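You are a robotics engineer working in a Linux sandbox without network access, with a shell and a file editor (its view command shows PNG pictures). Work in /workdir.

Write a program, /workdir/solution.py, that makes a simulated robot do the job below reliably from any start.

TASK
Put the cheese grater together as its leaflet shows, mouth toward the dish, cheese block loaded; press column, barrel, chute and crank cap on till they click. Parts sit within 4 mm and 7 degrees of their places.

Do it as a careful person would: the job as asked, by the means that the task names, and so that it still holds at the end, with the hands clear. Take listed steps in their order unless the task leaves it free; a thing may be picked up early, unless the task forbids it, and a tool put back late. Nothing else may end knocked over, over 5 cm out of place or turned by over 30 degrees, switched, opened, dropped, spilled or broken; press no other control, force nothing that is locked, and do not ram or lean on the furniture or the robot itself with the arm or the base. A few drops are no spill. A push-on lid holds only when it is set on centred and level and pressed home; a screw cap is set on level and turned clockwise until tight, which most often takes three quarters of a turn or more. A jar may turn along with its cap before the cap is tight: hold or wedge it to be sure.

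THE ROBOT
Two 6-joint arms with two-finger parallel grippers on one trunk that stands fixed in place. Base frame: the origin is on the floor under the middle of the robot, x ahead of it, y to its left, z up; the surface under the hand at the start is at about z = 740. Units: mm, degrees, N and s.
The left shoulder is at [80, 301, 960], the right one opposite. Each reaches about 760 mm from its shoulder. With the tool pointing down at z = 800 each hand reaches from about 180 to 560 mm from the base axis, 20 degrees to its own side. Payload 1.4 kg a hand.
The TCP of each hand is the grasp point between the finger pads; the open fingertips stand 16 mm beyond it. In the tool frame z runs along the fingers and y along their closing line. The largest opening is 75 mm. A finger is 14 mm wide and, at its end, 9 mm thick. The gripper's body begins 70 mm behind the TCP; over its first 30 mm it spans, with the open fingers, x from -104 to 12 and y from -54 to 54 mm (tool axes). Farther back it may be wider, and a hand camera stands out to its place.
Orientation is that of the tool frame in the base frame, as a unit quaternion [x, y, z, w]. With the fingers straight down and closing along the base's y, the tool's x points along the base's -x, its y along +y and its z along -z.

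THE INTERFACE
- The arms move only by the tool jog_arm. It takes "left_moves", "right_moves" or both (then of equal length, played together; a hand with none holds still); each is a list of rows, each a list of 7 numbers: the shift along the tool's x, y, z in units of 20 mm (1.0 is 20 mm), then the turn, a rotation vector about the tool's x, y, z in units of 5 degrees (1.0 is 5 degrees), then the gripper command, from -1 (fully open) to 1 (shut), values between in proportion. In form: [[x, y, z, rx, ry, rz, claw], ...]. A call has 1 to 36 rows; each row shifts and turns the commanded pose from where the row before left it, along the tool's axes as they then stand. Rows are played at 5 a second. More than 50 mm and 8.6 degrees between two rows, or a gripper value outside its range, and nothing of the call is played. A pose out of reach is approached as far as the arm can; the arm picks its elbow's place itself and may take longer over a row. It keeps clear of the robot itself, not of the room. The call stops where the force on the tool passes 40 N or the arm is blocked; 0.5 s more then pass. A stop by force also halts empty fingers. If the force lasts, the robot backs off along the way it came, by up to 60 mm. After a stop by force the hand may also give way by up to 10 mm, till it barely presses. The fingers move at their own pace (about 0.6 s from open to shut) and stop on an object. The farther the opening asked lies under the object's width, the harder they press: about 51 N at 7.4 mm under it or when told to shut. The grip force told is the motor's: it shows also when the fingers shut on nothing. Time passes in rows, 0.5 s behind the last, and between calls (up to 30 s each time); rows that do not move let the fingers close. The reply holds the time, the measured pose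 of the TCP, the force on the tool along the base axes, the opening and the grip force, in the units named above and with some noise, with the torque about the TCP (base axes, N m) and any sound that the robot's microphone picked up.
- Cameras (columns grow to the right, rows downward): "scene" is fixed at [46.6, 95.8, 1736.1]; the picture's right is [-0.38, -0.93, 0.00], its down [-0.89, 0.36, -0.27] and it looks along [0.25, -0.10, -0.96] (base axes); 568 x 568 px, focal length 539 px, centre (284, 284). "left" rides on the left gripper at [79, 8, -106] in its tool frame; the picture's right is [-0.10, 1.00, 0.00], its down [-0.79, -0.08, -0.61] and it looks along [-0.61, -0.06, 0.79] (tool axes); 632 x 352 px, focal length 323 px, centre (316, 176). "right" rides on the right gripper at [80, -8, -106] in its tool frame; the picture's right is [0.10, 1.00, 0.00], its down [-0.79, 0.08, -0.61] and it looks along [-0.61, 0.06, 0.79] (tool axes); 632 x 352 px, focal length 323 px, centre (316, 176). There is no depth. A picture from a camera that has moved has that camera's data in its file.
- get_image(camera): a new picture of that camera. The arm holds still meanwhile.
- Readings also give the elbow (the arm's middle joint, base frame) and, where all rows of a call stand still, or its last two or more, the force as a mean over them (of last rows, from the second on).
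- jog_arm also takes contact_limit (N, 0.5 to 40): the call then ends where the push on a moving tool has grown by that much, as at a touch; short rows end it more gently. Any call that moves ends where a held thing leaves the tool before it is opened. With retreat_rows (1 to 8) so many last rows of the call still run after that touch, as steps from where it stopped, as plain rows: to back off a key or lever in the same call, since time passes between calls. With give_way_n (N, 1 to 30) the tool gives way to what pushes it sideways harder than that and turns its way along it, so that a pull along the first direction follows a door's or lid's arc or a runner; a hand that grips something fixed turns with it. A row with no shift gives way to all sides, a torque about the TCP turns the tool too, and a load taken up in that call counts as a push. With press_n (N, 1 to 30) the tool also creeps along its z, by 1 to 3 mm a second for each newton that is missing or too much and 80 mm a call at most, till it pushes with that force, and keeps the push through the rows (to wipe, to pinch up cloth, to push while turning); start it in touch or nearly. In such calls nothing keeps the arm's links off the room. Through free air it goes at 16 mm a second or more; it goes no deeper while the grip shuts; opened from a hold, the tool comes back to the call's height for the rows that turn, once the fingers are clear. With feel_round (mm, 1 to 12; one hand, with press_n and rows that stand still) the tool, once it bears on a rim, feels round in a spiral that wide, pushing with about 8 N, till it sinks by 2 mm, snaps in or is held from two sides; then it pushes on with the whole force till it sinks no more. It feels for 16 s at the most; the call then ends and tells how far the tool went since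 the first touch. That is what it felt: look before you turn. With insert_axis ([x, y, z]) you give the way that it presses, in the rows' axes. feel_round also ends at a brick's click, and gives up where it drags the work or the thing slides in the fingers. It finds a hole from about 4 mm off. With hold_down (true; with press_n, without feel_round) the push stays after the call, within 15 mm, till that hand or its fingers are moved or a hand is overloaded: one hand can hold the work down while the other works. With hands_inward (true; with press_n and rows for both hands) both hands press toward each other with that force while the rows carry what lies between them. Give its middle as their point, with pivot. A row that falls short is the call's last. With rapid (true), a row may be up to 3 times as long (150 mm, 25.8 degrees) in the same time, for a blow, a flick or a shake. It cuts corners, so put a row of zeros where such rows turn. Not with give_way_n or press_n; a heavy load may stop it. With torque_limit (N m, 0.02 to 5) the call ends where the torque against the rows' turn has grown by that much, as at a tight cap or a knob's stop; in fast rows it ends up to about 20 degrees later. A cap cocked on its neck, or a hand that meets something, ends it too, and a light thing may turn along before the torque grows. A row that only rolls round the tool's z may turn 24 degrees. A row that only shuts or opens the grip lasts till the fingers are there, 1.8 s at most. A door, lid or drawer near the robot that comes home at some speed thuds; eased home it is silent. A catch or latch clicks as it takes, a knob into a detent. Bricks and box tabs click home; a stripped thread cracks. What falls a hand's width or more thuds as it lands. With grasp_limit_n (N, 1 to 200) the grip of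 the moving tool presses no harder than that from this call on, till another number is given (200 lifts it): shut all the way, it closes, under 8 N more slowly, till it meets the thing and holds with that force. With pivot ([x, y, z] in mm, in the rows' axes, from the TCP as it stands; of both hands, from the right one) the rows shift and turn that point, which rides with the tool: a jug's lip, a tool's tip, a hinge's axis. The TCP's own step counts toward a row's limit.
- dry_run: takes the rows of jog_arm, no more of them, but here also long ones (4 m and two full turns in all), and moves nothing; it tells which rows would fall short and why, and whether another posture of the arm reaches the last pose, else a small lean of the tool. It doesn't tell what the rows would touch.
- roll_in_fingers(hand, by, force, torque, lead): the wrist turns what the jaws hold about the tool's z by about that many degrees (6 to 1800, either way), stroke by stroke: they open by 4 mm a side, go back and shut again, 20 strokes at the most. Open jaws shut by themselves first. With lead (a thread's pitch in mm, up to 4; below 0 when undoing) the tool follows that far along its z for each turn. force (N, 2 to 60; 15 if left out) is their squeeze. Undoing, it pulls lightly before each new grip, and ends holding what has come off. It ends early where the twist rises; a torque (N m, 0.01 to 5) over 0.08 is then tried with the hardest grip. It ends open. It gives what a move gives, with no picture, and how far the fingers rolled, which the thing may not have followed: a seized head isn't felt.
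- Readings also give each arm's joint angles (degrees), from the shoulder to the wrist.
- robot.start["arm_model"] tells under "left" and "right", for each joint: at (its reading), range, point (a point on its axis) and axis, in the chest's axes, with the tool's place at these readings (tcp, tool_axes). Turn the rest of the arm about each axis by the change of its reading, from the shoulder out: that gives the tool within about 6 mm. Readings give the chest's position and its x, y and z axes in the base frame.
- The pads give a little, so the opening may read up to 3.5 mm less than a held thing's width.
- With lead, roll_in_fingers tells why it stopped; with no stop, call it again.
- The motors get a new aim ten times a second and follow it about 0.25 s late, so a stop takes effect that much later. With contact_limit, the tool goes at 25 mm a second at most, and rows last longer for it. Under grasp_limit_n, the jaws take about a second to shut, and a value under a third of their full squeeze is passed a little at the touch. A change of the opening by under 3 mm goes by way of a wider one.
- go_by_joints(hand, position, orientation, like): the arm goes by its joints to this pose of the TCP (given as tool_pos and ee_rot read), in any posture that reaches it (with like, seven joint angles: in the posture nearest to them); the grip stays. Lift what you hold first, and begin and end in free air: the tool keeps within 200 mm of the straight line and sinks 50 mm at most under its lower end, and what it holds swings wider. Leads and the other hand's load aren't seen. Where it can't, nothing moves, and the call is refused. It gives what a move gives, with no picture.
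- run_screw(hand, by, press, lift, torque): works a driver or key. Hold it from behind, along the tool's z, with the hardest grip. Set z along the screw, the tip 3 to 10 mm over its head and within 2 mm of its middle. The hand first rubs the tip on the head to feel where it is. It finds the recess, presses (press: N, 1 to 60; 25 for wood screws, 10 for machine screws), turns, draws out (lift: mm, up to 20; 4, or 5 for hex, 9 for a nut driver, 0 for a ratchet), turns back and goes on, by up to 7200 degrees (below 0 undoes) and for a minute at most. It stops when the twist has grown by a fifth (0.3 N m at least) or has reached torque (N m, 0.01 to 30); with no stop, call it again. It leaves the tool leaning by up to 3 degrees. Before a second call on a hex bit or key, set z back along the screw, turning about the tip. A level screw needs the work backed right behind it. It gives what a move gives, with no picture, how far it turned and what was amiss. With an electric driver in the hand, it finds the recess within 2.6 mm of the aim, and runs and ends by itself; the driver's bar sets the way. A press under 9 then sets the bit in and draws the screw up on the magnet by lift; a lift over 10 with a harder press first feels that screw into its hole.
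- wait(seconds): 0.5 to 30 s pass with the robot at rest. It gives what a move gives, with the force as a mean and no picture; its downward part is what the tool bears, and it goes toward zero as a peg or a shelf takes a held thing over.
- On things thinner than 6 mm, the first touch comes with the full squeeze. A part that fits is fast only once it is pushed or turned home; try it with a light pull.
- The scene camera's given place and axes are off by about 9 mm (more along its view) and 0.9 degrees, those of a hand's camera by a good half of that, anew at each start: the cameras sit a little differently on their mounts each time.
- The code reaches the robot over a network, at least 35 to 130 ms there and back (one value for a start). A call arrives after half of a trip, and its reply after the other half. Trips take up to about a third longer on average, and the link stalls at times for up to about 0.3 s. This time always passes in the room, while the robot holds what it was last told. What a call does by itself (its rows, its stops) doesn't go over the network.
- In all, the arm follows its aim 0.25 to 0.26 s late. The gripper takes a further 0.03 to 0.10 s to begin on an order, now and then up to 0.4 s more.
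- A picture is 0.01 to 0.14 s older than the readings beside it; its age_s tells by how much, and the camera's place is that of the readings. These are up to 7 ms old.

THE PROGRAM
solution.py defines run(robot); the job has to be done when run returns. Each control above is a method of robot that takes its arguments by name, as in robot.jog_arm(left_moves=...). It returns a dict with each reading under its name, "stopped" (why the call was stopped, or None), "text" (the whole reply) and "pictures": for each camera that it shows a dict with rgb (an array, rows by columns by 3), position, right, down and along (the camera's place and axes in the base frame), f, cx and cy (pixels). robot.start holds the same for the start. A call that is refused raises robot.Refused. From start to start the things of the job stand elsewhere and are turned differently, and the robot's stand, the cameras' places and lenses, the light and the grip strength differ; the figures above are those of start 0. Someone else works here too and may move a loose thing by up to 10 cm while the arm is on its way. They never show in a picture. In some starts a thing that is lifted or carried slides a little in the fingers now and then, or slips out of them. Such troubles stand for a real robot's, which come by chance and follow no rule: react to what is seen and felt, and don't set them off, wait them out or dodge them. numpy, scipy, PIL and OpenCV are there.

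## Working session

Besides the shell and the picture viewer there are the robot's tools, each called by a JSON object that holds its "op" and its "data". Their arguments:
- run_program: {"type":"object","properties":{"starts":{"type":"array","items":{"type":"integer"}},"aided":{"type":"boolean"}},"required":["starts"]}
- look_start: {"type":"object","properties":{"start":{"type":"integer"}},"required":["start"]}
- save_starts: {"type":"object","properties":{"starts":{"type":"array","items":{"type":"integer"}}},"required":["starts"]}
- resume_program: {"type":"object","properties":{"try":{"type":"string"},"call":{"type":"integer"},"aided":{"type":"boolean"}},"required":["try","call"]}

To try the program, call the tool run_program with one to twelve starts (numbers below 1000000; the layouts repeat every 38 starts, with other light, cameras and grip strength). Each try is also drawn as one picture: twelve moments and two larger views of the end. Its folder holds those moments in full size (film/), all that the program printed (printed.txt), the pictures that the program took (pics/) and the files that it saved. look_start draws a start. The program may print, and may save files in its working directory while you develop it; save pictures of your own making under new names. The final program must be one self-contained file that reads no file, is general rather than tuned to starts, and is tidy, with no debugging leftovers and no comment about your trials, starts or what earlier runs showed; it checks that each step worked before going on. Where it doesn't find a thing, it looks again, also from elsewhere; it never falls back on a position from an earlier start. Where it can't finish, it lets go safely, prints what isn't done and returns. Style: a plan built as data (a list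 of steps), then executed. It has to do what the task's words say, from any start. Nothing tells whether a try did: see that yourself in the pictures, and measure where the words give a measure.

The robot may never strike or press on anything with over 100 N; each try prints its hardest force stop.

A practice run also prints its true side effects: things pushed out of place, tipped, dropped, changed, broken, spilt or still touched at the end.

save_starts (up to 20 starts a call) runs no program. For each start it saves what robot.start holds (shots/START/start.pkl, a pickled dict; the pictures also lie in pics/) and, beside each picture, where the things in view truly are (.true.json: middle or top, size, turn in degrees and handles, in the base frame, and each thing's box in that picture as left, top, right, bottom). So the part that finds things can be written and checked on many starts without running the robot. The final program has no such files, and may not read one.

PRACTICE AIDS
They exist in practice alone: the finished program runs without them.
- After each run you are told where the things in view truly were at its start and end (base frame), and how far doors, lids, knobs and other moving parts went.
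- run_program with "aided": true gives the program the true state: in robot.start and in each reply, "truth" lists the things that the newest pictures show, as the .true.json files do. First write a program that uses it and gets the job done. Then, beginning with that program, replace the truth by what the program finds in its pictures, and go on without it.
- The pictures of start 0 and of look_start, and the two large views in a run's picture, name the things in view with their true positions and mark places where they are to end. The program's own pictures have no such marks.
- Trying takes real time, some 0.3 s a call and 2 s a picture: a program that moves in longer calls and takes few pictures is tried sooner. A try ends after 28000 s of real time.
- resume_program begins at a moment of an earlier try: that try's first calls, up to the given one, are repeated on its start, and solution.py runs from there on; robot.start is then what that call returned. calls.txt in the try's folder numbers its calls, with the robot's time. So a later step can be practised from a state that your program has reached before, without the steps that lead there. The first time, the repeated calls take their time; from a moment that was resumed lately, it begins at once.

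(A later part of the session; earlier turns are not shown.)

```bash
cd /workdir && cat src/j_cell.py src/k_planner.py
```

```text
# ---------------------------------------------------------------- looking and travelling

SURVEY = (("right", 350, -200), ("right", 520, -130), ("right", 560, 50), ("right", 330, 40),
          ("left", 330, 330), ("left", 520, 330), ("left", 600, 200), ("left", 430, 150), ("left", 290, 170))
REST = np.array([0.0, -25, 102, 78, 90, 0])


class Cell(Driver):
    """The robot, with what it knows of its surroundings."""

    def __init__(self, robot):
        self.scene, self.room, self.rng = Scene(), Room(), np.random.default_rng(0)
        self.parts, self.belief, self.span = self.scene.parts, self.scene.belief, None
        super().__init__(robot, self.belief)

    def space(self, without=(), hand=None):
        """What is to be kept clear of: the room, the parts that are not in a hand, and the arm beside this one."""
        placed = [(part.shape, part.world()) for part in self.scene.known() if part not in without and part.bearer not in self.hands]
        if self.span is None:
            placed.append((CLUTTER, HERE))
        return Space(self.room, placed, self.other(hand).balls() if hand else None)

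    def travel(self, hand, goal):
        """Goes through free air to these joint angles."""
        if leeway(goal) < -8:
            raise Setback(f"the {hand.name} hand does not reach there")
        space, extra = self.space(hand=hand), hand.load_balls()
        route = find_route(lambda q: space.clearance(arm_balls(hand.frames_at(q), extra)), hand.q, goal, self.rng)
        if route is None:
            raise Setback(f"no way was found for the {hand.name} arm")
        self.follow(hand, route)

    def go(self, hand, target):
        self.travel(hand, joints_for(hand.side, hand.reading_at(target)))

    def park(self, hand):
        if np.abs(hand.q - REST).max() > 5:
            self.travel(hand, REST)

    def look(self, hand, seek=()):
        view = self.picture(hand)
        view.block_fingers(inv(hand.camera.local), hand.gap)
        view.screens = [(Screen(carried(inv(hand.camera.world()), self.other(hand).balls())), HERE)]
        matches = self.scene.study(view, hand.camera, seek)
        self.room.study(view, hand.camera.world())
        self.view = view
        LOG("look", self, hand, view, matches)  # dev
        return matches

    def find_fingers(self, hand):
        """Finds how the camera sits on the hand."""
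        for gap in (OPEN, 30, 0):
            self.set_gap(hand, gap)
            match = best_match(self.picture(hand), finger_shape(hand.gap), *self.belief.doubt(hand.camera, hand), [])
            LOG("fingers", self, hand, match)  # dev
            if match and match.support > 0.45:
                self.belief.learn(hand.camera, hand, match.seen_at, *match.evidence())

    def viewpoint(self, hand, point, distance, whim, side):
        """The joint angles from which the camera best sees a point from this side, in the upper half of its picture."""
        heading = np.degrees(np.arctan2(*(point - shoulder(hand.side))[1::-1]))
        yaw, tilt, lean = grid(np.arange(-90, 91, 15), np.arange(-20, 61, 10), (-25, 0, 25)).T
        eye = apply(hand.camera.local, distance * unit((0, -0.22, 1)))
        tools = pose(point) @ spin(Z, heading) @ spin(X, lean) @ spin(Y, -tilt) @ spin(Z, yaw) @ DOWN @ pose(-eye)
        joints = hand.joints_at(tools)
        space, askew = self.space(hand=hand), np.abs(tilt + 5) + np.abs(lean)
        if side is not None:
            lines = unit((tools @ hand.camera.local)[:, :3, 3] - point)
            sight = np.r_[point, 0] + np.c_[lines, 0 * yaw][:, None] * np.linspace(60, distance, 8)[:, None]
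            askew = 0.2 * askew + 90 * norm(lines - unit(side), axis=1) - 3 * np.minimum(space.clearance(sight), 10)
        costs = askew + 0.3 * np.abs(yaw) + whim * self.rng.normal(size=len(yaw))
        usable = np.flatnonzero(leeway(joints) > 6)
        if len(usable):
            balls = arm_balls(hand.frames_at(joints[usable]), hand.load_balls())
            usable = usable[space.clearance(balls) > 15]
        return joints[usable[costs[usable].argmin()]] if len(usable) else None

    def look_at(self, hand, point, distance, whim=0, seek=(), side=None):
        joints = self.viewpoint(hand, np.array(point, float), distance, whim, side)
        if joints is None:
            return {}
        self.travel(hand, joints)
        return self.look(hand, seek)

    def look_across(self, hand, point):
        """Looks at a point near one hand with the other hand's camera, across the first one's line of sight."""
        other = self.other(hand)
        across = unit(np.cross(point - hand.camera.world()[:3, 3], Z))
        across *= np.sign(across @ (shoulder(other.side) - shoulder(hand.side) - 200 * X))
        self.set_gap(other, OPEN)
        return self.look_at(other, point, 220, side=across + 0.5 * Z)

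    def sweep(self, done, whim, seek=()):
        """Looks over the table, hand by hand, till `done` says that it is enough."""
        for name, x, y in SURVEY:
            if done():
                return
            hand = self.hands[name == "right"]
            self.park(self.other(hand))
            self.look_at(hand, np.r_[(x, y) + whim * self.rng.normal(size=2), TABLE], 370 - whim, whim, seek)

    def loose(self):
        return [part for part in self.scene.known() if part.bearer is None and part.name not in ("foot", "hopper")]

    def missing(self):
        return [part for part in self.parts.values()
                if part.name != "hopper" and (part.local is None or part.bearer is None and part.sightings < 2)]

    def parts_found(self):
        return self.span is not None and not self.missing()

    def find_parts(self):
        """Looks till every part has been seen twice: first where it last was, then all over the table."""
        if self.span is None:
            for hand in self.hands:
                self.find_fingers(hand)
            self.sweep(lambda: False, 0)
        for whim in (0, 20, 40):
            for part in self.missing() * 3:
                place = part.world()[:2, 3] if part.known() else part.last_place
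                if part in self.missing() and place is not None:
                    hand = self.hands[int(place[1] < 60)]
                    self.park(self.other(hand))
                    self.look_at(hand, np.r_[place, TABLE], 320, 25)
            self.sweep(lambda: not self.missing(), whim + 10)
            for part in self.missing():
                if part.local is None and (whim or part.last_place is not None):
                    part.lose(toppled=True)
        if self.missing():
            raise Setback("not found: " + ", ".join(part.name for part in self.missing()))
        if self.span is None:
            places = [part.world()[:2, 3] for part in self.loose()]
            self.span = np.min(places, 0), np.max(places, 0)
            if self.parts["hopper"].known():
                self.room.mill = self.parts["hopper"].world()[1, 3] - 85


CLUTTER = Shape()
CLUTTER.prism([(300, 500, 0), (300, 500, 105)], standing(500, 0, 0))
CLUTTER.done()
# ---------------------------------------------------------------- choosing hands, grasps and stops

LIFT = 45 * Z


@dataclass
class Move:
    """One carry: which hand takes the part by which of its grasps, and to which goal or to which stop on the table."""
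    hand: Hand
    grasps: Grasps
    index: int
    score: float
    goal: int = None
    stop: np.ndarray = None
    origin: np.ndarray = None

    def __post_init__(self):
        self.grasp, self.width, self.gap = (values[self.index] for values in (self.grasps.poses, self.grasps.widths, self.grasps.gaps))


def dragging(start, ends, shares):
    """The poses at these shares of a straight drag over the table, to each of these ends."""
    ends, shares = inv(start) @ ends, np.array(shares)
    return start @ pose(ends[..., None, :3, 3] * shares[:, None]) @ spin(Z, yaw_of(ends)[..., None] * shares)


def assembled(stand):
    """The poses of the parts of the finished grater, in their order."""
    built = {"foot": stand}
    for seat in SEATS:
        built[seat.part] = built[seat.base] @ seat.at
    return built


class Planner(Cell):
    STOP_COST = 7.0

    def __init__(self, robot):
        super().__init__(robot)
        self.grasps = {name: Grasps(name, self.parts.get(name, self.parts["drum"]).shape) for name in GRIPS}
        self.restlessness = 0.0

    def stops(self, part, shunned=None):
        """Sets of poses at spots on the table that are well apart from each other, the other things and some balls."""
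        turns, radius = spin(Z, np.arange(0, 360, 20)), norm(part.shape.corners[:, :2], axis=1).max()
        rests = [turns[:5] if part.period == 1 else turns]
        for rest in [part.shape.resting(spin(Y, 92.2))] if part.name == "drum" else part.rests[1:]:
            rolls = np.arange(0, 360, {"cap": 18, "dish": 30, "drum": 90}.get(part.name, part.period))
            rests, radius = rests + [*(turns[:, None] @ rest @ spin(Z, rolls))], max(radius, 0.82 * part.shape.radius)
        (near, right), (far, left) = self.span
        spots = grid(np.arange(near + max(radius - 25, 0), far + 1, 12), np.arange(right, left + 1, 12), [TABLE + 8])
        space = self.space([part])
        space.balls = shunned
        balls = np.c_[spots, np.full(len(spots), radius)][:, None] + np.outer((0, 2 * part.shape.middle[2] - 20), (0, 0, 1, 0))
        room = space.clearance(balls, table=False)
        room -= 0.01 * norm(spots[:, :2] - (400, 60), axis=1)
        while room.max() > 6:
            spot = spots[room.argmax()]
            room[norm(spots - spot, axis=1) < 42] = 0
            yield standing(*spot[:2], 0) @ np.vstack(rests)

    def choose(self, part, lift, goals, away, costs, without=()):
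        """The first carry on the best way of the part to one of these poses, if need be by way of the table."""
        grasps, space = self.grasps[part.name], self.space([part, *without])

        def rate(places, away):
            return np.hstack([grasps.rate(hand, space, places, away) for hand in self.hands])

        def weaker(a, b):
            return 0.8 * np.minimum(a, b) + 0.1 * (a + b)

        taking, ending = rate(part.world()[None], lift)[0], rate(goals, away) - costs
        enough = weaker(taking.max(), ending.max()) - self.STOP_COST - 2
        scores = weaker(taking, ending.max(0))
        stops, stopping = [HERE], np.full((1, len(scores)), -np.inf)
        onward = stopping
        for tried, places in enumerate(self.stops(part)):
            if scores.max() >= enough - 0.7 * tried:
                break
            stops, stopping, worth = [*stops, *places], np.vstack([stopping, rate(places, LIFT)]), ending.max(0)
            for _ in range(3):
                onward = weaker(stopping, weaker(stopping, worth).max(1, keepdims=True)) - self.STOP_COST
                worth = np.maximum(worth, onward.max(0))
            scores = weaker(taking, worth)
        best = (scores + self.restlessness * self.rng.random(len(scores))).argmax()
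        LOG("choose", self, part, taking, ending, stops, scores)  # dev
        side, index = divmod(best, len(grasps.poses))
        if ending[:, best].max() >= onward[:, best].max():
            return Move(self.hands[side], grasps, index, scores[best], goal=ending[:, best].argmax())
        return Move(self.hands[side], grasps, index, scores[best], stop=stops[onward[:, best].argmax()])

    def grater(self, stand, before):
        """The room with the grater on this stand, as far as it is built when the turn of some part comes."""
        built = assembled(stand)
        placed = [(self.parts[name].shape, built[name]) for name in list(built)[:list(built).index(before)]]
        return Space(self.room, placed + [(part.shape, part.world()) for part in self.scene.known() if part.name == "hopper"])

    def reach_later(self, part, places, stand):
        """How well a part could be picked up from these places when its turn comes."""
        space = self.grater(stand, part.name)
        return np.max([self.grasps[part.name].rate(hand, space, places, LIFT) for hand in self.hands], (0, 2))

    def hemmed_in(self):
        """The loose parts over which the grater would grow."""
        stand = self.parts["foot"].world()
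        return [part for part in self.loose() if part.name != "dish"
                and self.reach_later(part, part.world()[None], stand)[0] < min(self.reach_later(part, part.world()[None], shift(y=999))[0] - 4, 24)]

    def ease(self, stand):
        """How well one hand could work at the crank and the other at the mouth, with the foot standing so."""
        built, space = assembled(stand), self.grater(stand, "drum")
        built["flange"], built["drum"], axis = built["drum"], built["drum"] @ shift(z=-9), built["drum"][:3, 2]

        def rate(name, hand, away):
            return self.grasps[name].rate(hand, space, built[name][None], away * axis).max()

        best = -np.inf
        for hand in self.hands:
            if (crank := rate("crank", hand, 45)) > 0:
                other = self.other(hand)
                best = max(best, min(crank, rate("cap", hand, 35), rate("flange", other, -20), rate("drum", other, -80)))
        return best

    def choose_stand(self):
        """The shortest drag of the foot to where the work is easy, and the loose parts that are in its way."""
        foot, grasps, loose = self.parts["foot"], self.grasps["foot"], self.loose()
        start = foot.world()
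        yaws = [yaw_of(start), *grid((90, -90), (0, 12, -12, 24, -24)).sum(1)]
        x, y, yaw = grid(np.arange(260, 540, 20), np.arange(-60, 200, 20), yaws).T
        ways = dragging(start, standing(x, y, yaw), np.linspace(0, 1, 9))
        corners = apply(ways, foot.shape.corners[foot.shape.corners[:, 2] < 1])
        front = min(self.span[0][0] - 15, corners[0, 0, :, 0].min())
        clear = (self.room.distance(corners) > 25) & (corners[..., 0] > front) & (corners[..., 1] > self.room.mill + 185)
        into = inv(ways)
        hit = np.array([foot.shape.distance(apply(into, np.r_[apply(part.world(), part.shape.middle)[:2], TABLE + 5])).min(1)
                        < norm(part.shape.corners[:, :2], axis=1).max() + 10 for part in loose]).T
        costs = np.add(*apart(start, ways[:, -1])) + 70 * hit.sum(1)
        for k in sorted(np.flatnonzero(clear[:, -1].all(1)), key=costs.__getitem__):
            if self.ease(ways[k, -1]) > 32:
                blockers = list(compress(loose, hit[k]))
                space = self.space([foot, *blockers, self.parts["dish"]] if self.parts["dish"].bearer else [foot, *blockers])
                scores = np.array([grasps.rate(hand, space, ways[k], 0 * Z).min(0) for hand in self.hands])
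                if scores.max() > 15:
                    side, index = np.unravel_index(scores.argmax(), scores.shape)
                    return Move(self.hands[side], grasps, index, scores.max()), ways[k], blockers
        raise Setback("no better place was found for the foot")
```

```bash
cd /workdir && cat src/l_skills.py src/z_main.py
```

```text
# ---------------------------------------------------------------- handling the parts

class Handler(Planner):
    def read_square(self):
        """Looks at the drum's shaft from close by, and turns the drum's frame to the flats of its square."""
        drum, scores = self.parts["drum"], []
        there = drum.world()
        point, axis = apply(there, 82 * Z), there[:3, 2]
        across = unit(np.cross(axis, Z + 0.3 * X))
        sides = [axis + spoke for spoke in spokes(3)] if axis[2] > 0.7 else [axis + 1.3 * Z + k * across for k in (-0.8, 0.8, 0)]
        hands = [hand for hand in self.hands if not hand.held and self.viewpoint(hand, point, 170, 0, sides[0]) is not None]
        for hand in sorted(hands, key=lambda hand: norm(point - shoulder(hand.side))):
            self.park(self.other(hand))
            self.set_gap(hand, OPEN)
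            for side in sides:
                if "drum" in self.look_at(hand, point, 170, side=side):
                    scores.append(self.scene.square_scores(self.view, hand.camera))
                    LOG("square", self, ROLLS[scores[-1].argmax()], scores[-1].max())  # dev
            if np.sum(scores, 0).max() > 0.3:
                break
        if not scores or not drum.known():
            raise Setback("the drum's shaft was not seen")
        drum.roll(ROLLS[np.sum(scores, 0).argmax()])
        drum.roll(90 * np.argmin((drum.world() @ spin(Z, (0, 90, 180, 270)))[:, 2, 0]))
        LOG("rolled", self, drum)  # dev

    def seize(self, part, move):
        """Brings the fingers round a part, looking on the way, and shuts them."""
        hand, planned = move.hand, part.world()

        def track():
            end = part.world() @ move.grasp
            return Track(hand, end, end[:3, 2], np.zeros(3))

        self.park(self.other(hand))
        self.set_gap(hand, move.gap)
        self.go(hand, track().at(HOVER))
        for back, seek in ((24, [part.name] * (part.name != "drum" and part.bearer is None)), (0, [])):
            seen = part.name in self.look(hand, seek)
            if not (seen or back == 0 and part.known()) or max(apart(planned, part.world())) > 12:
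                raise Setback(f"the {part.name} is not where it was")
            self.line_up(track(), back, 2.0 if back else 0.9, 16 if back else 8)
        self.set_gap(hand, 0, grasp_limit_n=SQUEEZE.get(part.name, 200))
        if not -5 < hand.gap - move.width < 3:
            self.set_gap(hand, move.gap)
            raise Setback(f"the {part.name} was not caught")
        hand.held, hand.grip, hand.move, move.origin = part, hand.gap, move, planned
        in_pads = to_step(inv(hand.world()) @ part.world() @ move.grasp) * (1, 0, 1, 0, 1, 0)
        play, into = 0.3 if move.grasps.flats[move.index] else 1.8, adjoint(move.grasp)
        part.put(hand, from_step(in_pads) @ inv(move.grasp), into @ spread(1, 0.5, 1, play, 1.5, play) @ into.T)

    def pick(self, part, move, away):
        self.seize(part, move)
        move.hand.haven = pose(away) @ move.hand.world()
        self.creep(move.hand, move.hand.haven, 23)
        self.inspect(move.hand)

    def sees_held(self, hand):
        """Looks at what the hand holds, and at what lies beyond."""
        part = hand.held
        if hand.gap < hand.grip - 2.5:
            hand.held = None
            part.lose(toppled=True)
            raise Setback(f"the {part.name} slipped from the fingers")
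        for slide in (1.2, 5):
            into = adjoint(inv(part.local))
            self.belief.forget(part.slot, into @ spread(slide, 0.2, slide, 0.15 * slide, 2 * slide, 0.15 * slide) @ into.T, 1.0)
            if part.name in self.look(hand):
                return True
        return False

    def inspect(self, hand):
        if not self.sees_held(hand):
            raise Setback(f"the {hand.held.name} is not seen in the fingers")

    def release(self, hand):
        self.set_gap(hand, hand.move.gap)
        hand.held, hand.haven = None, hand.world() @ shift(z=-HOVER)

    def withdraw(self, hand):
        if apart(hand.world(), hand.haven)[0] > 4:
            self.creep(hand, hand.haven, 19)

    def set_down(self, hand, there):
        part = hand.held

        def track():
            return Track(hand, there @ inv(part.local), -Z, apply(part.local, part.shape.middle))

        self.go(hand, track().at(45))
        seen = self.sees_held(hand)
        down = track()
        self.line_up(down, 3 if seen else 15, 1.5, 14)
        self.slide(down, -4, 2, 2)
        self.relax(hand)
        self.release(hand)
        part.lay(there, 3, 3)
        self.withdraw(hand)
        if part.name not in self.look(hand, [part.name] * (part.name != "drum")):
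            part.sightings = 0

    def put_away(self, hand):
        """Sets what the hand holds down on a free spot."""
        part, move = hand.held, hand.move
        self.sees_held(hand)
        self.park(self.other(hand))
        for places in self.stops(part):
            scores = move.grasps.rate(hand, self.space([part]), places, LIFT)[:, move.index]
            if scores.max() > 0:
                return self.set_down(hand, places[scores.argmax()])
        self.set_down(hand, move.origin)

    def set_aside(self, part, stand, shunned=None):
        """Moves a loose part to a free spot, from which it can still be taken with the grater on this stand."""
        goals, reach = np.zeros((0, 4, 4)), np.zeros(0)
        for places in self.stops(part, shunned):
            places = places[places[:, 2, 2] > 0.99]
            goals, reach = np.vstack([goals, places]), np.r_[reach, self.reach_later(part, places, stand)]
            if np.sum(reach > 34) > 2 * len(places):
                break
        costs = np.minimum(36 - reach, 99)[:, None]
        if not len(goals) or (move := self.choose(part, LIFT, goals, LIFT, costs)).score < -10:
            raise Setback(f"the {part.name} is in the way and cannot be moved")
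        self.pick(part, move, LIFT)
        self.set_down(move.hand, goals[move.goal] if move.stop is None else move.stop)

    def grater_has_room(self):
        return self.parts["dish"].bearer is not None or not self.hemmed_in()

    def give_grater_room(self):
        self.set_aside(self.hemmed_in()[0], self.parts["foot"].world())

    def foot_stands_well(self):
        foot = self.parts["foot"]
        return self.parts["column"].bearer is foot or self.ease(foot.world()) > 24

    def move_foot(self):
        """Clears the way, and drags the foot by its peg."""
        foot = self.parts["foot"]
        move, way, blockers = self.choose_stand()
        LOG("stand", self, way[0], way[-1], blockers)  # dev
        swept = carried(way, grid(np.linspace(-70, 70, 7), (-35, 0, 35), [8], [15])).reshape(-1, 4)
        for part in blockers:
            self.set_aside(part, way[-1], swept)
        hand = move.hand
        self.seize(foot, move)
        start, count = foot.world(), int(np.add(*apart(way[0], way[-1])) / 8) + 1
        for there in dragging(start, standing(*way[-1, :2, 3], yaw_of(way[-1])), [*np.arange(1, count) / count, 1, 1]):
            self.nudge({hand: hand.turns_for(shift(z=1) @ there @ inv(foot.local), 0 * Z) + hand.lag - hand.idle_lag()})
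        self.let_go_of_foot(hand)
        self.withdraw(hand)
        self.look(hand, ["foot"])

    def let_go_of_foot(self, hand):
        foot = hand.held
        self.relax(hand)
        foot.lay(standing(*foot.world()[:2, 3], yaw_of(foot.world())), 4, 4)
        foot.sightings = 0
        self.release(hand)

    def recover(self):
        """Gets both hands empty and into free air."""
        self.relax(*self.hands)
        for hand in self.hands:
            if hand.held is self.parts["foot"]:
                self.let_go_of_foot(hand)
            self.withdraw(hand)
        for hand in self.hands:
            if hand.held:
                self.put_away(hand)

    def hands_clear(self):
        return all(not hand.held and np.abs(hand.q - REST).max() <= 5 for hand in self.hands)

    def stand_clear(self):
        for hand in self.hands:
            self.park(hand)
# ---------------------------------------------------------------- the job

@dataclass
class Seat:
    """Where a part goes on its base, and how."""
    part: str
    base: str
    at: np.ndarray
    period: float
    depth: float
    finish: str
    push: float = 0
    way: int = -1
    left: float = 0
    tip: tuple = (0, 0, 0)
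    play: tuple = (0,)

    def variants(self):
        return self.at @ spin(Z, grid(np.arange(0, 360, self.period), self.play).sum(1))

    def offset(self, local):
        """How far a part's tip is from its place on the base, and how much the part leans."""
        off = inv(self.at) @ local
        return norm(apply(off, np.array(self.tip)) - self.tip), np.degrees(np.arccos(min(off[2, 2], 1)))

    def holds(self, local):
        return np.all(np.less(self.offset(local), (3.8, 6)))

    def costs(self, grasps):
        """For each variant and grasp: for being turned, for a seat out of the camera's sight, and for pushing askew."""
        ahead = apply(inv(grasps), self.tip + 15 * self.way * Z) - (80, 0, -106)
        blind = np.clip(np.degrees(np.arctan2(ahead[:, 0], ahead[:, 2])) + 14, 0, 20) * (self.way < 0)
        askew = np.degrees(np.arccos(np.clip(self.way * grasps[:, 2, 2], -1, 1)))
        return 0.6 * np.abs(grid(np.arange(0, 360, self.period), self.play)[:, 1:]) + 0.5 * blind + 0.002 * self.push * askew


BENDING, DRUM_HOME = 0.15, 41.4
SQUEEZE = {"cheese": 15, "dish": 20}
SEATS = [
    Seat("dish", "foot", shift(-35.5, 0, 13.1), 30, 7, "lower"),
    Seat("column", "foot", shift(45, 0, 17.6), 90, 19, "drive", 28),
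    Seat("barrel", "foot", shift(41, 0, 71.6), 360, 15, "drive", 28),
    Seat("drum", "barrel", shift(-41.4, 0, 48) @ spin(Y, 90), 90, 60, "lower", 0, 1, 9, (0, 0, 68), (0, 5, -5, 12, -12, 25, -25)),
    Seat("crank", "drum", shift(25.2, 0, 76.3), 360, 20, "twist_on", tip=(-25.2, 0, 0)),
    Seat("cap", "drum", shift(z=86), 30, 10, "pinch", 24),
    Seat("chute", "barrel", shift(4, 0, 79.2), 180, 7, "drive", 28),
    Seat("cheese", "chute", shift(z=-7.5), 180, 50.5, "lower", left=32),
    Seat("pusher", "chute", shift(z=28.5), 180, 14.5, "lower"),
]


@dataclass(eq=False)
class Step:
    """One step of the plan: what it is for, what does it, and what tells that it is done."""
    aim: str
    do: callable
    done: callable
    details: tuple = ()


PLAN = [
    Step("find the parts", Fitter.find_parts, Fitter.parts_found),
    Step("stand the foot where both hands can work", Fitter.move_foot, Fitter.foot_stands_well),
    Step("move the parts over which the grater would grow", Fitter.give_grater_room, Fitter.grater_has_room),
    *[Step(f"put the {seat.part} in its place", Fitter.fit, Fitter.fitted, (seat,)) for seat in SEATS],
    Step("take the hands away", Fitter.stand_clear, Fitter.hands_clear),
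]
TRIES = 6


def attempt(action, *details):
    """Tells whether an action ran to its end, and prints why if it did not."""
    try:
        action(*details)
        return True
    except (Setback, np.linalg.LinAlgError) as setback:
        print(f"setback: {setback}")
        LOG("SETBACK", None, traceback.format_exc(limit=-6))  # dev
        return False


def run(robot):
    execute(Fitter(robot))


def execute(fitter):
    """Always does the first step that is not done, so that what comes undone is done again."""
    tries = dict.fromkeys(PLAN, 0)
    while step := next((step for step in PLAN if not step.done(fitter, *step.details)), None):
        if tries[step] >= TRIES:
            break
        fitter.restlessness = min(4 * tries[step], 10)
        CHECKPOINT(fitter, step.aim)  # dev
        finished = attempt(step.do, fitter, *step.details)
        tries[step] += 0.25 if finished and step.done(fitter, *step.details) else 1
        if not finished:
            any(attempt(fitter.recover) for _ in range(4))
    if step:
        attempt(fitter.stand_clear)
        print("not done:", "; ".join(later.aim for later in PLAN[PLAN.index(step):-1] or [step]))
    else:
        print("the grater is put together")
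```

```bash
cd /workdir && cat src/m_fitting.py
```

```text
# ---------------------------------------------------------------- putting the parts together

class Joining:
    """A held part on its way to its seat."""

    def __init__(self, seat, at, hand, base, clicks):
        self.seat, self.at, self.hand, self.part, self.base, self.clicks = seat, at, hand, hand.held, base, clicks
        self.aside, self.twist, self.backing = np.zeros(3), 0.0, None

    def track(self):
        there, tip = self.base.world() @ self.at, np.array(self.seat.tip, float)
        end = pose(self.aside) @ there @ pose(tip) @ spin(Z, self.twist) @ pose(-tip) @ inv(self.part.local)
        return Track(self.hand, end, self.seat.way * there[:3, 2], apply(self.part.local, tip))


class Fitter(Handler):
    def __init__(self, robot):
        super().__init__(robot)
        self.seated, self.snapped = set(), []

    def fetch(self, seat):
        """Gets the part into a hand, held so that it can go on its seat."""
        part, base = self.parts[seat.part], self.parts[seat.base]
        for _ in range(6):
            if not self.parts_found():
                self.find_parts()
            if seat.part == "drum":
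                self.read_square()
            goals = base.world() @ seat.variants() @ shift(z=-seat.way * seat.left)
            away = -seat.way * goals[0, :3, 2] * (seat.depth - seat.left + 25)
            lift = away if part.bearer else LIFT
            unaided = [seat.base == "drum" and self.backing_scores(self.other(hand), self.space()).max() < 0 for hand in self.hands]
            wish = part, lift, goals, away, np.hstack([seat.costs(self.grasps[part.name].poses) + 99 * alone for alone in unaided])
            move = self.choose(*wish)
            if move.score < 14 and self.make_room(wish, move.score):
                continue
            if move.score < -30:
                raise Setback(f"no grasp takes the {part.name} to its place")
            self.pick(part, move, lift)
            if move.stop is None:
                return move
            self.set_down(move.hand, move.stop)
        raise Setback(f"the {part.name} could not be taken the right way")

    def make_room(self, wish, score):
        """Sets aside a loose part without which a carry would be much easier; tells whether there was one."""
        part, _, goals, *_ = wish
        others = [other for other in self.loose() if other is not part]
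        others.sort(key=lambda other: min(apart(other.world(), there)[0] for there in (part.world(), goals[0])))
        for count in range(1, len(others[:4]) + 1):
            move = self.choose(*wish, without=others[:count])
            if move.score > score + 6:
                tools = np.array([part.world(), goals[move.goal] if move.stop is None else part.world()]) @ move.grasp
                hands = carried(tools, np.vstack([PALM_BALLS, (0, 0, -20, 45)]) + (0, 0, 0, 8)).reshape(-1, 4)
                self.set_aside(others[count - 1], self.parts["foot"].world(), hands)
                return True
        return False

    def hover(self, joining):
        """Holds the part before its seat and looks at the two with both cameras."""
        hand, foot = joining.hand, self.parts["foot"]
        grater, planned = [part for part in self.scene.known() if part is foot or isinstance(part.bearer, Part)], foot.world()
        track, sightings = joining.track(), sum(part.sightings for part in grater)
        self.go(hand, track.at(joining.seat.depth + 25))
        self.inspect(hand)
        self.look_across(hand, apply(track.at(joining.seat.depth + 10), track.point))
        if not foot.known() or sum(part.sightings for part in grater) == sightings or max(apart(planned, foot.world())) > 10:
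            foot.sightings = 0
            raise Setback("the grater is not where it was")
        if joining.seat.base == "drum":
            joining.backing = self.back_drum([self.other(hand)])
            joining.clicks = self.clicks
        else:
            self.park(self.other(hand))

    def engage(self, joining):
        """Lines the part up with its seat and takes it in as far as a light push does."""
        hand, seat = joining.hand, joining.seat
        for reach in (2.6, 3.4, 4.2):
            self.creep(hand, joining.track().at(seat.depth + 9), 9)
            self.inspect(hand)
            if not joining.base.known():
                raise Setback(f"the {seat.base} is not where it was")
            track = joining.track()
            self.line_up(track, seat.depth + 2, 0.6, 3.6)
            LOG("press", self, joining, "lined")  # dev
            self.slide(track, seat.depth - 6, 4, 1.5)
            LOG("press", self, joining, "touched")  # dev
            if self.feel_round(track, seat.depth - 4.5, reach, 2.5 * (seat.period > 30)):
                joining.aside = -joining.track().aside()
                self.slide(track, seat.left, 4, 3 if seat.left else 2)
                LOG("press", self, joining, "engaged")  # dev
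                return track
            LOG("press", self, joining, "missed")  # dev
            self.relax(hand)
        raise Setback(f"the {seat.part} did not go in")

    def lower(self, joining, track):
        """Lets the part come to rest."""
        if not joining.seat.left:
            self.slide(track, -3, 4, 1.5)
        return track

    def drive(self, joining, track):
        """Presses harder and harder till this part has clicked, and any that had come undone below it."""
        for _ in range(4):
            if self.clicks - self.pops < len({*self.snapped, joining.part}) or track.left() > 2.5:
                self.slide(track, -4, joining.seat.push, 1.2)
        return track

    def twist_on(self, joining, track):
        """Tries the crank at other turns till it takes the square, and then turns it to hang down."""
        for twist in (7, -7, 14, -14, 22, -22, 32, -32, 42, None):
            if track.left() < 4:
                break
            if twist is None:
                raise Setback("the crank did not take the square")
            self.relax(joining.hand)
            joining.twist = twist
            track = joining.track()
            self.line_up(track, 10.5, 0.8, 3)
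            self.slide(track, 0, 4, 1.5)
            LOG("press", self, joining, f"twist {twist}")  # dev
        self.slide(track, -1.5, 4, 1.5)
        self.relax(joining.hand)
        joining.base.roll(joining.twist)
        down = -joining.base.world()[2, :2]
        joining.twist = np.clip(np.degrees(np.arctan2(down[1], down[0])), -25, 25)
        upright = joining.track()
        if leeway(joining.hand.joints_at(np.array([upright.end, upright.end @ shift(z=-HOVER)]))).min() > 2:
            self.creep(joining.hand, upright.at(track.short()), 3, track.point)
            joining.base.roll(joining.twist)
        joining.twist = 0
        return joining.track()

    def pinch(self, joining, track):
        """Presses the cap on with both hands at once, so that the grater bears none of it."""
        backing = joining.backing
        home = backing.short()
        for push in np.arange(2, joining.seat.push, 1.5):
            if self.clicks > joining.clicks and track.left() < 3:
                break
            track.push = backing.push = push
            self.nudge({track.hand: track.turns(track.short() - 0.5), backing.hand: backing.turns(home - BENDING * push)})
            LOG("slide", self, track)  # dev
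            LOG("slide", self, backing)  # dev
        self.relax(track.hand, backing.hand)
        return track

    def fitted(self, seat):
        part = self.parts[seat.part]
        if part not in self.seated or not isinstance(part.bearer, Part):
            return False
        upright = [snapped for snapped in self.snapped if snapped.name != "cap"]
        if upright[-1:] == [part] and self.clicks - self.pops < len(self.snapped):
            return False
        return part in self.snapped if seat.push else part.misses < 4

    def fit(self, seat):
        """Puts a part on its seat; one that is there already is first pressed again, or looked at again."""
        part, base = self.parts[seat.part], self.parts[seat.base]
        if part.bearer is base and seat.finish == "drive" and (part in self.snapped or seat.offset(part.local)[0] < 6):
            return self.press_again(seat)
        if part.bearer is base:
            self.confirm(seat)
            if self.fitted(seat):
                return
        move = self.fetch(seat)
        joining = Joining(seat, seat.variants()[move.goal], move.hand, base, self.clicks)
        self.hover(joining)
        self.complete(joining, self.engage(joining))

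    def press_again(self, seat):
        part = self.parts[seat.part]
        move = self.choose(part, 0 * Z, part.world()[None], 0 * Z, np.tile(seat.costs(self.grasps[part.name].poses)[0], 2))
        if move.score == -np.inf:
            raise Setback(f"no grasp presses the {part.name} home")
        at = min(seat.variants(), key=lambda at: apart(at, part.local)[1])
        self.seize(part, move)
        joining = Joining(seat, at, move.hand, self.parts[seat.base], self.clicks - (part in self.snapped))
        self.complete(joining, joining.track())
        self.pops = min(self.pops, self.clicks - len(self.snapped))

    def complete(self, joining, track):
        """Takes an engaged part home, leaves it there and looks how it sits."""
        seat, part = joining.seat, joining.part
        try:
            track = getattr(self, seat.finish)(joining, track)
        except Setback:
            if track.left() > 3.5 and part not in self.snapped:
                raise
        LOG("press", self, joining, "finished")  # dev
        self.relax(joining.hand)
        LOG("press", self, joining, "relaxed")  # dev
        if seat.push and self.clicks > joining.clicks and track.short() < 3.5 and part not in self.snapped:
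            self.snapped.append(part)
        self.leave(joining, track.short() * (seat.part != "cheese"))
        self.confirm(seat)
        LOG("seated", self, part, joining.at)  # dev
        if seat.part == "drum" and part in self.seated:
            self.read_square()

    def leave(self, joining, short):
        """Lets go of a part on its seat and takes the hands away; the drum is first pushed the rest of the way."""
        seat = joining.seat
        joining.part.put(joining.base, joining.at @ shift(z=-seat.way * short), spread(1, 1, 2, 1.5, 1.5, 3))
        self.release(joining.hand)
        self.withdraw(joining.hand)
        if seat.part == "drum":
            self.look(joining.hand)
            self.back_drum(self.hands)
        for hand in self.hands:
            self.withdraw(hand)
        self.loosen()

    def confirm(self, seat):
        """Looks, if need be from several sides, how the part sits; if it is not seen there, looks whether it fell."""
        part = self.parts[seat.part]
        hand = min(self.hands, key=lambda hand: apart(hand.world(), part.world())[0])
        seen = part.name in self.look(hand)
        for side in spokes(3):
            if seen and seat.holds(part.local):
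                break
            self.belief.forget(part.slot, spread(1.5, 1.5, 2, 2, 2, 2), 1.0)
            self.park(self.other(hand))
            there = part.world()
            seen |= part.name in self.look_at(hand, apply(there, part.shape.middle), 210, side=0.6 * side + Z - seat.way * there[:3, 2])
        if not seen and part not in self.snapped:
            felt = part.bearer, part.local
            part.lose(toppled=True)
            self.sweep(part.known, 10)
            if not part.known():
                part.put(*felt, spread(1, 1, 2, 1.5, 1.5, 3))
        part.misses = 0
        self.seated.discard(part)
        if part.bearer and (seat.holds(part.local) or part in self.snapped):
            self.seated.add(part)

    def loosen(self):
        """Allows for what a push may have done to the parts that are together."""
        for part in self.scene.known():
            if part.name == "foot":
                self.belief.forget(part.slot, spread(0.7, 0.7, 0, 0, 0, 0.4), 1.0)
            elif isinstance(part.bearer, Part):
                self.belief.forget(part.slot, spread(0.5, 0.5, 0.5, 0.5, 0.5, 0.5), 1.0)

    def flange(self):
        return pose(self.parts["drum"].world()[:3, 3], (self.parts["barrel"].world() @ spin(Y, 90))[:3, :3])

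    def backing_scores(self, hand, space):
        return self.grasps["flange"].rate(hand, space, self.flange()[None], -20 * self.flange()[:3, 2])[0]

    def back_drum(self, hands):
        """Sets two fingertips against the drum's flange, pushes it home and stays there."""
        drum, grasps, axis = self.parts["drum"], self.grasps["flange"], self.flange()[:3, 2]
        spaces = [self.space(hand=hand) for hand in hands]
        if self.other(hands[0]).held:
            spaces[0].balls = np.vstack([spaces[0].balls, carried(pose(-40 * axis), spaces[0].balls)])
        scores = np.array([self.backing_scores(hand, space) for hand, space in zip(hands, spaces)])
        LOG("backing", self, scores.max(1))  # dev
        if scores.max() == -np.inf:
            raise Setback("no hand gets behind the drum")
        side, k = np.unravel_index(scores.argmax(), scores.shape)
        hand = hands[side]
        self.set_gap(hand, 47)
        self.go(hand, pose(-20 * axis) @ self.flange() @ grasps.poses[k])
        self.look(hand)
        track = Track(hand, self.flange() @ grasps.poses[k], axis, 16 * Z)
        self.line_up(track, 0, 0.9, 7)
        self.slide(track, drum.local[0, 3] + DRUM_HOME - 9, 3, 1.3)
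        self.relax(hand)
        drum.local[0, 3] = -DRUM_HOME
        self.belief.forget(drum.slot, spread(0.5, 0.5, 2, 0.5, 0.5, 0), 1.0)
        return track
```

```bash
cd /workdir && cat src/a_geometry.py src/e_belief.py src/f_scene.py
```

```text
# ---------------------------------------------------------------- poses
# A pose is a 4 x 4 matrix; a step is a shift (mm) and a rotation vector (degrees).

X, Y, Z = np.eye(3)
HERE = np.eye(4)
DOWN = np.diag([-1.0, 1.0, -1.0, 1.0])
TABLE = 740.0


def unit(v):
    v = np.asarray(v, float)
    return v / np.maximum(norm(v, axis=-1, keepdims=True), 1e-12)


def pose(position=(0, 0, 0), rotation=np.eye(3)):
    T = np.zeros(np.broadcast_shapes(np.shape(position)[:-1], np.shape(rotation)[:-2]) + (4, 4))
    T[..., :3, :3], T[..., :3, 3], T[..., 3, 3] = rotation, position, 1
    return T


def turning(vectors):
    matrices = Rotation.from_rotvec(np.radians(vectors).reshape(-1, 3)).as_matrix()
    return matrices.reshape(np.shape(vectors)[:-1] + (3, 3))


def shift(x=0.0, y=0.0, z=0.0):
    return pose(np.stack(np.broadcast_arrays(x, y, z), -1))


def spin(axis, degrees):
    return pose(rotation=turning(np.multiply.outer(degrees, axis)))


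def apply(T, points):
    if np.ndim(points) == 1:
        return T[..., :3, :3] @ points + T[..., :3, 3]
    return points @ np.swapaxes(T[..., :3, :3], -1, -2) + T[..., None, :3, 3]


def from_step(step):
    step = np.asarray(step, float)
    return pose(step[..., :3], turning(step[..., 3:]))


def to_step(T):
    return np.r_[T[:3, 3], np.degrees(Rotation.from_matrix(T[:3, :3]).as_rotvec())]


def apart(A, B):
    """Distance and angle between poses."""
    cosine = (np.sum(A[..., :3, :3] * B[..., :3, :3], (-1, -2)) - 1) / 2
    return norm(A[..., :3, 3] - B[..., :3, 3], axis=-1), np.degrees(np.arccos(np.clip(cosine, -1, 1)))


def adjoint(T):
    """Carries a small step from a frame into the frame in which that one has pose T."""
    R, p = T[:3, :3], T[:3, 3]
    A = np.zeros((6, 6))
    A[:3, :3] = A[3:, 3:] = R
    A[:3, 3:] = np.radians(np.cross(p, R.T).T)
    return A


def standing(x, y, yaw):
    return shift(x, y, TABLE) @ spin(Z, yaw)


def yaw_of(T):
    return np.degrees(np.arctan2(T[..., 1, 0], T[..., 0, 0]))


def spokes(count):
    return apply(spin(Z, np.arange(count) * 360 / count), X)


def grid(*axes):
    return np.stack(np.meshgrid(*axes, indexing="ij"), -1).reshape(-1, len(axes))


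# ---------------------------------------------------------------- the arms' linkage

SIDES = {"left": 1, "right": -1}
LOWEST = np.array([-148.0, -88, 2, -88, 2, -118])
HIGHEST = np.array([173.0, 118, 175, 88, 178, 118])
UPPER_ARM, FOREARM, WRIST, HAND = np.array([[0, 0, 264], [-60, 0, 245], [0, 0, 74], [44, 0, 166.3]])


def shoulder(side):
    return np.array([60.0, 300.0 * side, 960.0])


def joint_axes(side):
    return np.array([-side * Z, Y, Y, Y, -side * X, -side * Z])


def linkage(side, q):
    """The frames of the six joints and of the TCP at these joint angles."""
    T, frames = HERE, []
    angles = np.moveaxis(q - np.array([0, 0, 0, 0, 90, 0]), -1, 0)
    for link, axis, angle in zip((shoulder(side), 20 * X, UPPER_ARM, FOREARM, WRIST, 0 * X), joint_axes(side), angles):
        T = T @ pose(link, turning(np.multiply.outer(angle, axis)))
        frames.append(T)
    return frames + [T @ pose(HAND)]


def joints_for(side, T):
    """The joint angles that put the TCP at T; not a number where it is out of reach."""
    wrist = apply(T, -HAND) - shoulder(side)
    swing = np.arctan2(wrist[..., 1], wrist[..., 0])
    M = turning(np.multiply.outer(-np.degrees(swing), Z)) @ T[..., :3, :3]
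    lean = np.arcsin(np.clip(-M[..., 1, 2], -1, 1))
    pitch = (np.arctan2(M[..., 0, 2], M[..., 2, 2]) + 1) % (2 * np.pi) - 1
    roll = np.arctan2(M[..., 1, 0], M[..., 1, 1])
    out = norm(wrist[..., :2], axis=-1) - 20 - WRIST[2] * np.sin(pitch)
    up = wrist[..., 2] - WRIST[2] * np.cos(pitch)
    a, b = norm(UPPER_ARM), norm(FOREARM)
    cosine = (out ** 2 + up ** 2 - a * a - b * b) / (2 * a * b)
    bend = np.arccos(np.where(np.abs(cosine) < 1, cosine, np.nan))
    lift = np.arctan2(out, up) - np.arctan2(b * np.sin(bend), a + b * cosine)
    elbow = bend - np.arctan2(FOREARM[0], FOREARM[2])
    angles = [-side * swing, lift, elbow, pitch - lift - elbow, np.pi / 2 - side * lean, -side * roll]
    return np.degrees(np.stack(angles, -1))


def leeway(q):
    """Degrees left to the nearest joint stop, or to an arm that is stretched or a wrist that is lined up."""
    room = np.minimum(q - LOWEST - [0, 0, 24, 0, 8, 0], HIGHEST - q - [0, 0, 0, 0, 8, 0])
    return np.nan_to_num(room.min(-1), nan=-99)
# ---------------------------------------------------------------- what the robot believes

def spread(*deviations):
    return np.diag(np.square(deviations, dtype=float))


class Belief:
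    """A Kalman filter over the errors of the arms, the cameras' mounts and the poses of the things."""

    def __init__(self):
        self.members, self.cov = [], np.zeros((0, 0))

    def enrol(self, member, spreads):
        self.members.append(member)
        self.cov = block_diag(self.cov, spread(*spreads))
        return slice(len(self.cov) - len(spreads), len(self.cov))

    def dismiss(self, member):
        """Takes out the member that was enrolled last."""
        self.members.remove(member)
        self.cov = self.cov[:member.slot.start, :member.slot.start]

    def forget(self, slot, doubt, kept=0.0):
        """Keeps only a share of what is known of these entries, and adds doubt."""
        self.cov[slot] *= kept
        self.cov[:, slot] *= kept
        self.cov[slot, slot] += doubt

    def relation(self, viewer, body):
        """The pose of a body in the viewer's frame, and its rates by the entries of the filter."""
        seen_at = inv(viewer.world()) @ body.world()
        return seen_at, body.rates() - adjoint(inv(seen_at)) @ viewer.rates()

    def doubt(self, viewer, body):
        seen_at, rates = self.relation(viewer, body)
        return seen_at, rates @ self.cov @ rates.T

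    def learn(self, viewer, body, seen_at, information, pull=np.zeros(6)):
        change = np.zeros(len(self.cov))
        for _ in range(3):
            expected, rates = self.relation(viewer, body)
            link = self.cov @ rates.T
            gain = link @ inv(np.eye(6) + information @ rates @ link)
            step = gain @ (pull + information @ (to_step(inv(expected) @ seen_at) + rates @ change)) - change
            for member in self.members:
                member.nudge(step[member.slot])
            change += step
        self.cov -= gain @ information @ link.T
        self.cov = (self.cov + self.cov.T) / 2


class Body:
    """A thing with an uncertain pose: on the table, or borne by a hand or by another thing."""

    def __init__(self, belief):
        self.belief, self.bearer, self.local = belief, None, None
        self.slot = belief.enrol(self, np.ones(6))

    def put(self, bearer, local, doubt):
        self.bearer, self.local = bearer, local
        self.belief.forget(self.slot, doubt)

    def world(self):
        return self.bearer.world() @ self.local if self.bearer else self.local

    def rates(self):
        rates = adjoint(inv(self.local)) @ self.bearer.rates() if self.bearer else np.zeros((6, len(self.belief.cov)))
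        rates[:, self.slot] += np.eye(6)
        return rates

    def nudge(self, step):
        if self.local is not None:
            self.local = self.local @ from_step(step)


class Part(Body):
    def __init__(self, belief, name, shape):
        super().__init__(belief)
        self.name, self.shape = name, shape
        self.colours, self.mark, self.period, self.support = LOOKS[name]
        self.sightings = self.misses = 0
        self.rests, self.last_place = [HERE], None

    def lose(self, toppled=False):
        """Gives up its pose; from now on it may be found lying, if it has toppled."""
        if self.known():
            self.last_place = self.world()[:2, 3]
        self.bearer = self.local = None
        if toppled:
            self.rests = [HERE] + [self.shape.resting(pose(rotation=turning(turn))) for turn in TOPPLES.get(self.name, [])]

    def roll(self, degrees):
        """Turns the frame of a round part about its axis."""
        self.local = self.local @ spin(Z, degrees)
        into = adjoint(spin(Z, -degrees))
        self.belief.cov[self.slot] = into @ self.belief.cov[self.slot]
        self.belief.cov[:, self.slot] = self.belief.cov[:, self.slot] @ into.T

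    def known(self):
        return self.local is not None and (not isinstance(self.bearer, Part) or self.bearer.known())

    def lay(self, there, distance, angle):
        """Puts it on the table, with doubt about its place and its turn."""
        into = adjoint(pose(rotation=there[:3, :3].T))
        tilt = 0.1 if there[2, 2] > 0.99 else 1.0
        self.put(None, there, into @ spread(distance, distance, 0.5 * tilt + 0.05, tilt, tilt, angle) @ into.T)


class Linkage:
    """Where a TCP truly is: the joints' readings, with the arm's stand, zeros, sag and play put right."""

    STAND, ZEROS, SAG, PLAY = (slice(k, k + 6) for k in (0, 6, 12, 18))
    USUAL = np.r_[0, 0, -1, 0, -0.65, 0, np.zeros(6), 0, 0.045, 0.03, 0.37, 0.22, 0, np.zeros(6)]
    SPREADS = np.array([[10, 5, 3, 0.4, 0.6, 0.3], [0.6, 0.7, 0.7, 2.5, 2, 2.2],
                        [0.01, 0.05, 0.05, 0.22, 0.22, 0.01], [0.1, 0.1, 0.1, 0.2, 0.2, 0.2]]).ravel()
    LINK_WEIGHTS = ((1, (0, 0, 132), 14.4), (2, (-30, 0, 122), 9.6), (3, (0, 0, 37), 4.6), (5, (0, 0, 56), 9.8))

    def __init__(self, belief, side):
        self.belief, self.side = belief, side
        self.errors, self.q, self.load = self.USUAL.copy(), np.zeros(6), np.zeros(6)
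        self.slot = belief.enrol(self, self.SPREADS)
        self.nudge(0)

    def nudge(self, step):
        self.errors += step
        self.stand = pose(shoulder(self.side)) @ from_step(self.errors[self.STAND]) @ pose(-shoulder(self.side))
        self.frames = self.frames_at(self.q)

    def moved_to(self, q):
        kept = np.exp(-np.abs(q - self.q).max() / 8)
        self.errors[self.PLAY] *= kept
        doubt = spread(*self.SPREADS[self.PLAY]) * (1 - kept ** 2)
        self.belief.forget(slice(self.slot.stop - 6, self.slot.stop), doubt, kept)
        self.q, self.load = q, self.load_at(q)
        self.nudge(0)

    def load_at(self, q):
        """The torque of the arm's own weight about each joint, N m."""
        frames = np.array(linkage(self.side, q))
        axes = np.einsum("kij,kj->ki", frames[:6, :3, :3], joint_axes(self.side))
        torques = np.zeros(6)
        for link, middle, weight in self.LINK_WEIGHTS:
            levers = apply(frames[link], middle) - frames[:link + 1, :3, 3]
            torques[:link + 1] += np.sum(np.cross(Z, levers) * axes[:link + 1], 1) * weight / 1000
        return torques

    def bend(self, load):
        return self.errors[self.ZEROS] + self.errors[self.SAG] * load + self.errors[self.PLAY]

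    def frames_at(self, q):
        return [self.stand @ frame for frame in linkage(self.side, q + self.bend(self.load))]

    def joints_at(self, T):
        """About what the joints read when the TCP truly is at T."""
        return joints_for(self.side, inv(self.stand) @ T) - self.bend(self.load)

    def reading_at(self, T):
        """What the TCP reads when it truly is at T."""
        q = self.joints_at(T)
        return linkage(self.side, q + self.bend(self.load) - self.bend(self.load_at(q)))[-1]

    def world(self):
        return self.frames[-1]

    def rates(self):
        into = inv(self.world())
        joints = np.array([adjoint(into @ frame)[:, 3:] @ axis for frame, axis in zip(self.frames, joint_axes(self.side))]).T
        rates = np.zeros((6, len(self.belief.cov)))
        rates[:, self.slot] = np.c_[adjoint(into @ pose(shoulder(self.side))), joints, joints * self.load, joints]
        return rates
# ---------------------------------------------------------------- the scene

ROLLS = np.arange(-45, 45, 2.0)


class Scene:
    """Keeps track of the parts in the pictures of the hands' cameras."""

    def __init__(self):
        self.belief = Belief()
        shapes = catalogue()
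        self.parts = {name: Part(self.belief, name, shapes[name]) for name in LOOKS}
        self.square = shapes["square"]

    def known(self):
        return [part for part in self.parts.values() if part.known()]

    def study(self, view, camera, seek=()):
        """Brings the belief up to date with one picture; gives the matches of the parts that it shows."""
        def others(part):
            seen = inv(camera.world())
            return [(other.shape, seen @ other.world()) for other in self.known() if other is not part] + view.screens

        def extent(part):
            return len(Sighting(view, part.shape, inv(camera.world()) @ part.world(), reach=0).points)

        matches = {}
        for part in sorted(filter(extent, self.known()), key=extent, reverse=True):
            match = best_match(view, part.shape, *self.belief.doubt(camera, part), others(part))
            if match is None or match.count < (12 if part.bearer else 20):
                continue
            coloured = colours_fit(view, part, match.seen_at, others(part), (DARK,))[0] > 0.6
            DOUBT(part, match, colours_fit(view, part, match.seen_at, others(part), (DARK,))[0])  # dev
            if match.support > part.support + (-0.1 if coloured else 0.15) and match.surprise < 30:
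                self.belief.learn(camera, part, match.seen_at, *match.evidence())
                part.sightings, part.misses, matches[part.name] = part.sightings + 1, 0, match
            elif match.sighting.share > 0.6:
                part.misses += 1
                if part.bearer is None and (part.misses > 1 or part.sightings < 2 or match.support < 0.3):
                    part.lose()
        for part in self.parts.values():
            if part.local is None or part.name in seek:
                to_beat = matches[part.name].support + 0.04 if part.name in matches else 0
                match = self.find(view, camera, part, others(part), to_beat)
                if match:
                    matches[part.name] = match
        return matches

    def square_scores(self, view, camera):
        """How well a picture bears out the edges of the drum's square, at each of ROLLS."""
        seen = inv(camera.world())
        others = [(part.shape, seen @ part.world()) for part in self.known()]
        nudges = np.c_[grid((-0.4, 0, 0.4), (-0.4, 0, 0.4)), np.zeros(9)]
        scores = np.zeros(len(ROLLS))
        for k, seen_at in enumerate(seen @ self.parts["drum"].world() @ spin(Z, ROLLS)):
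            sighting = Sighting(view, self.square, seen_at, others, reach=0)
            if len(sighting.points) < 15:
                return 0 * scores
            strength = view.strength(view.project(apply(seen_at, sighting.points) + nudges[:, None]), sighting.normals)
            scores[k] = (strength / (strength + 0.04)).mean(1).max()
        return scores - np.median(scores)

    def find(self, view, camera, part, others, to_beat):
        """Searches the whole picture for a part that is on the table."""
        def allowed(spots):
            return spots[:, 1] < -120 if part.name == "hopper" else spots[:, 1] > -300

        trial, best = Part(self.belief, part.name, part.shape), None
        for there in (there for rest in part.rests for there in candidates(view, camera.world(), part, rest, others, allowed)):
            trial.lay(there, 5, 6)
            expected, doubt = self.belief.doubt(camera, trial)
            match = Match(view, part.shape, expected, doubt, expected, others)
            own, alike, wood = colours_fit(view, part, match.seen_at, others)
            sound = match.sighting.share > 0.65 and match.support > part.support and own > 0.7 and alike < 0.35 and wood > 0.3
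            DEBUG(part.name, there, match, own, alike, wood, sound)  # dev
            if sound and (best is None or match.support > best[0].support):
                best = match, there
        self.belief.dismiss(trial)
        if best and best[0].support > to_beat:
            match, there = best
            part.lay(there, 10, 10)
            self.belief.learn(camera, part, match.seen_at, *match.evidence())
            part.sightings, part.misses = 1, 0
            return match
```

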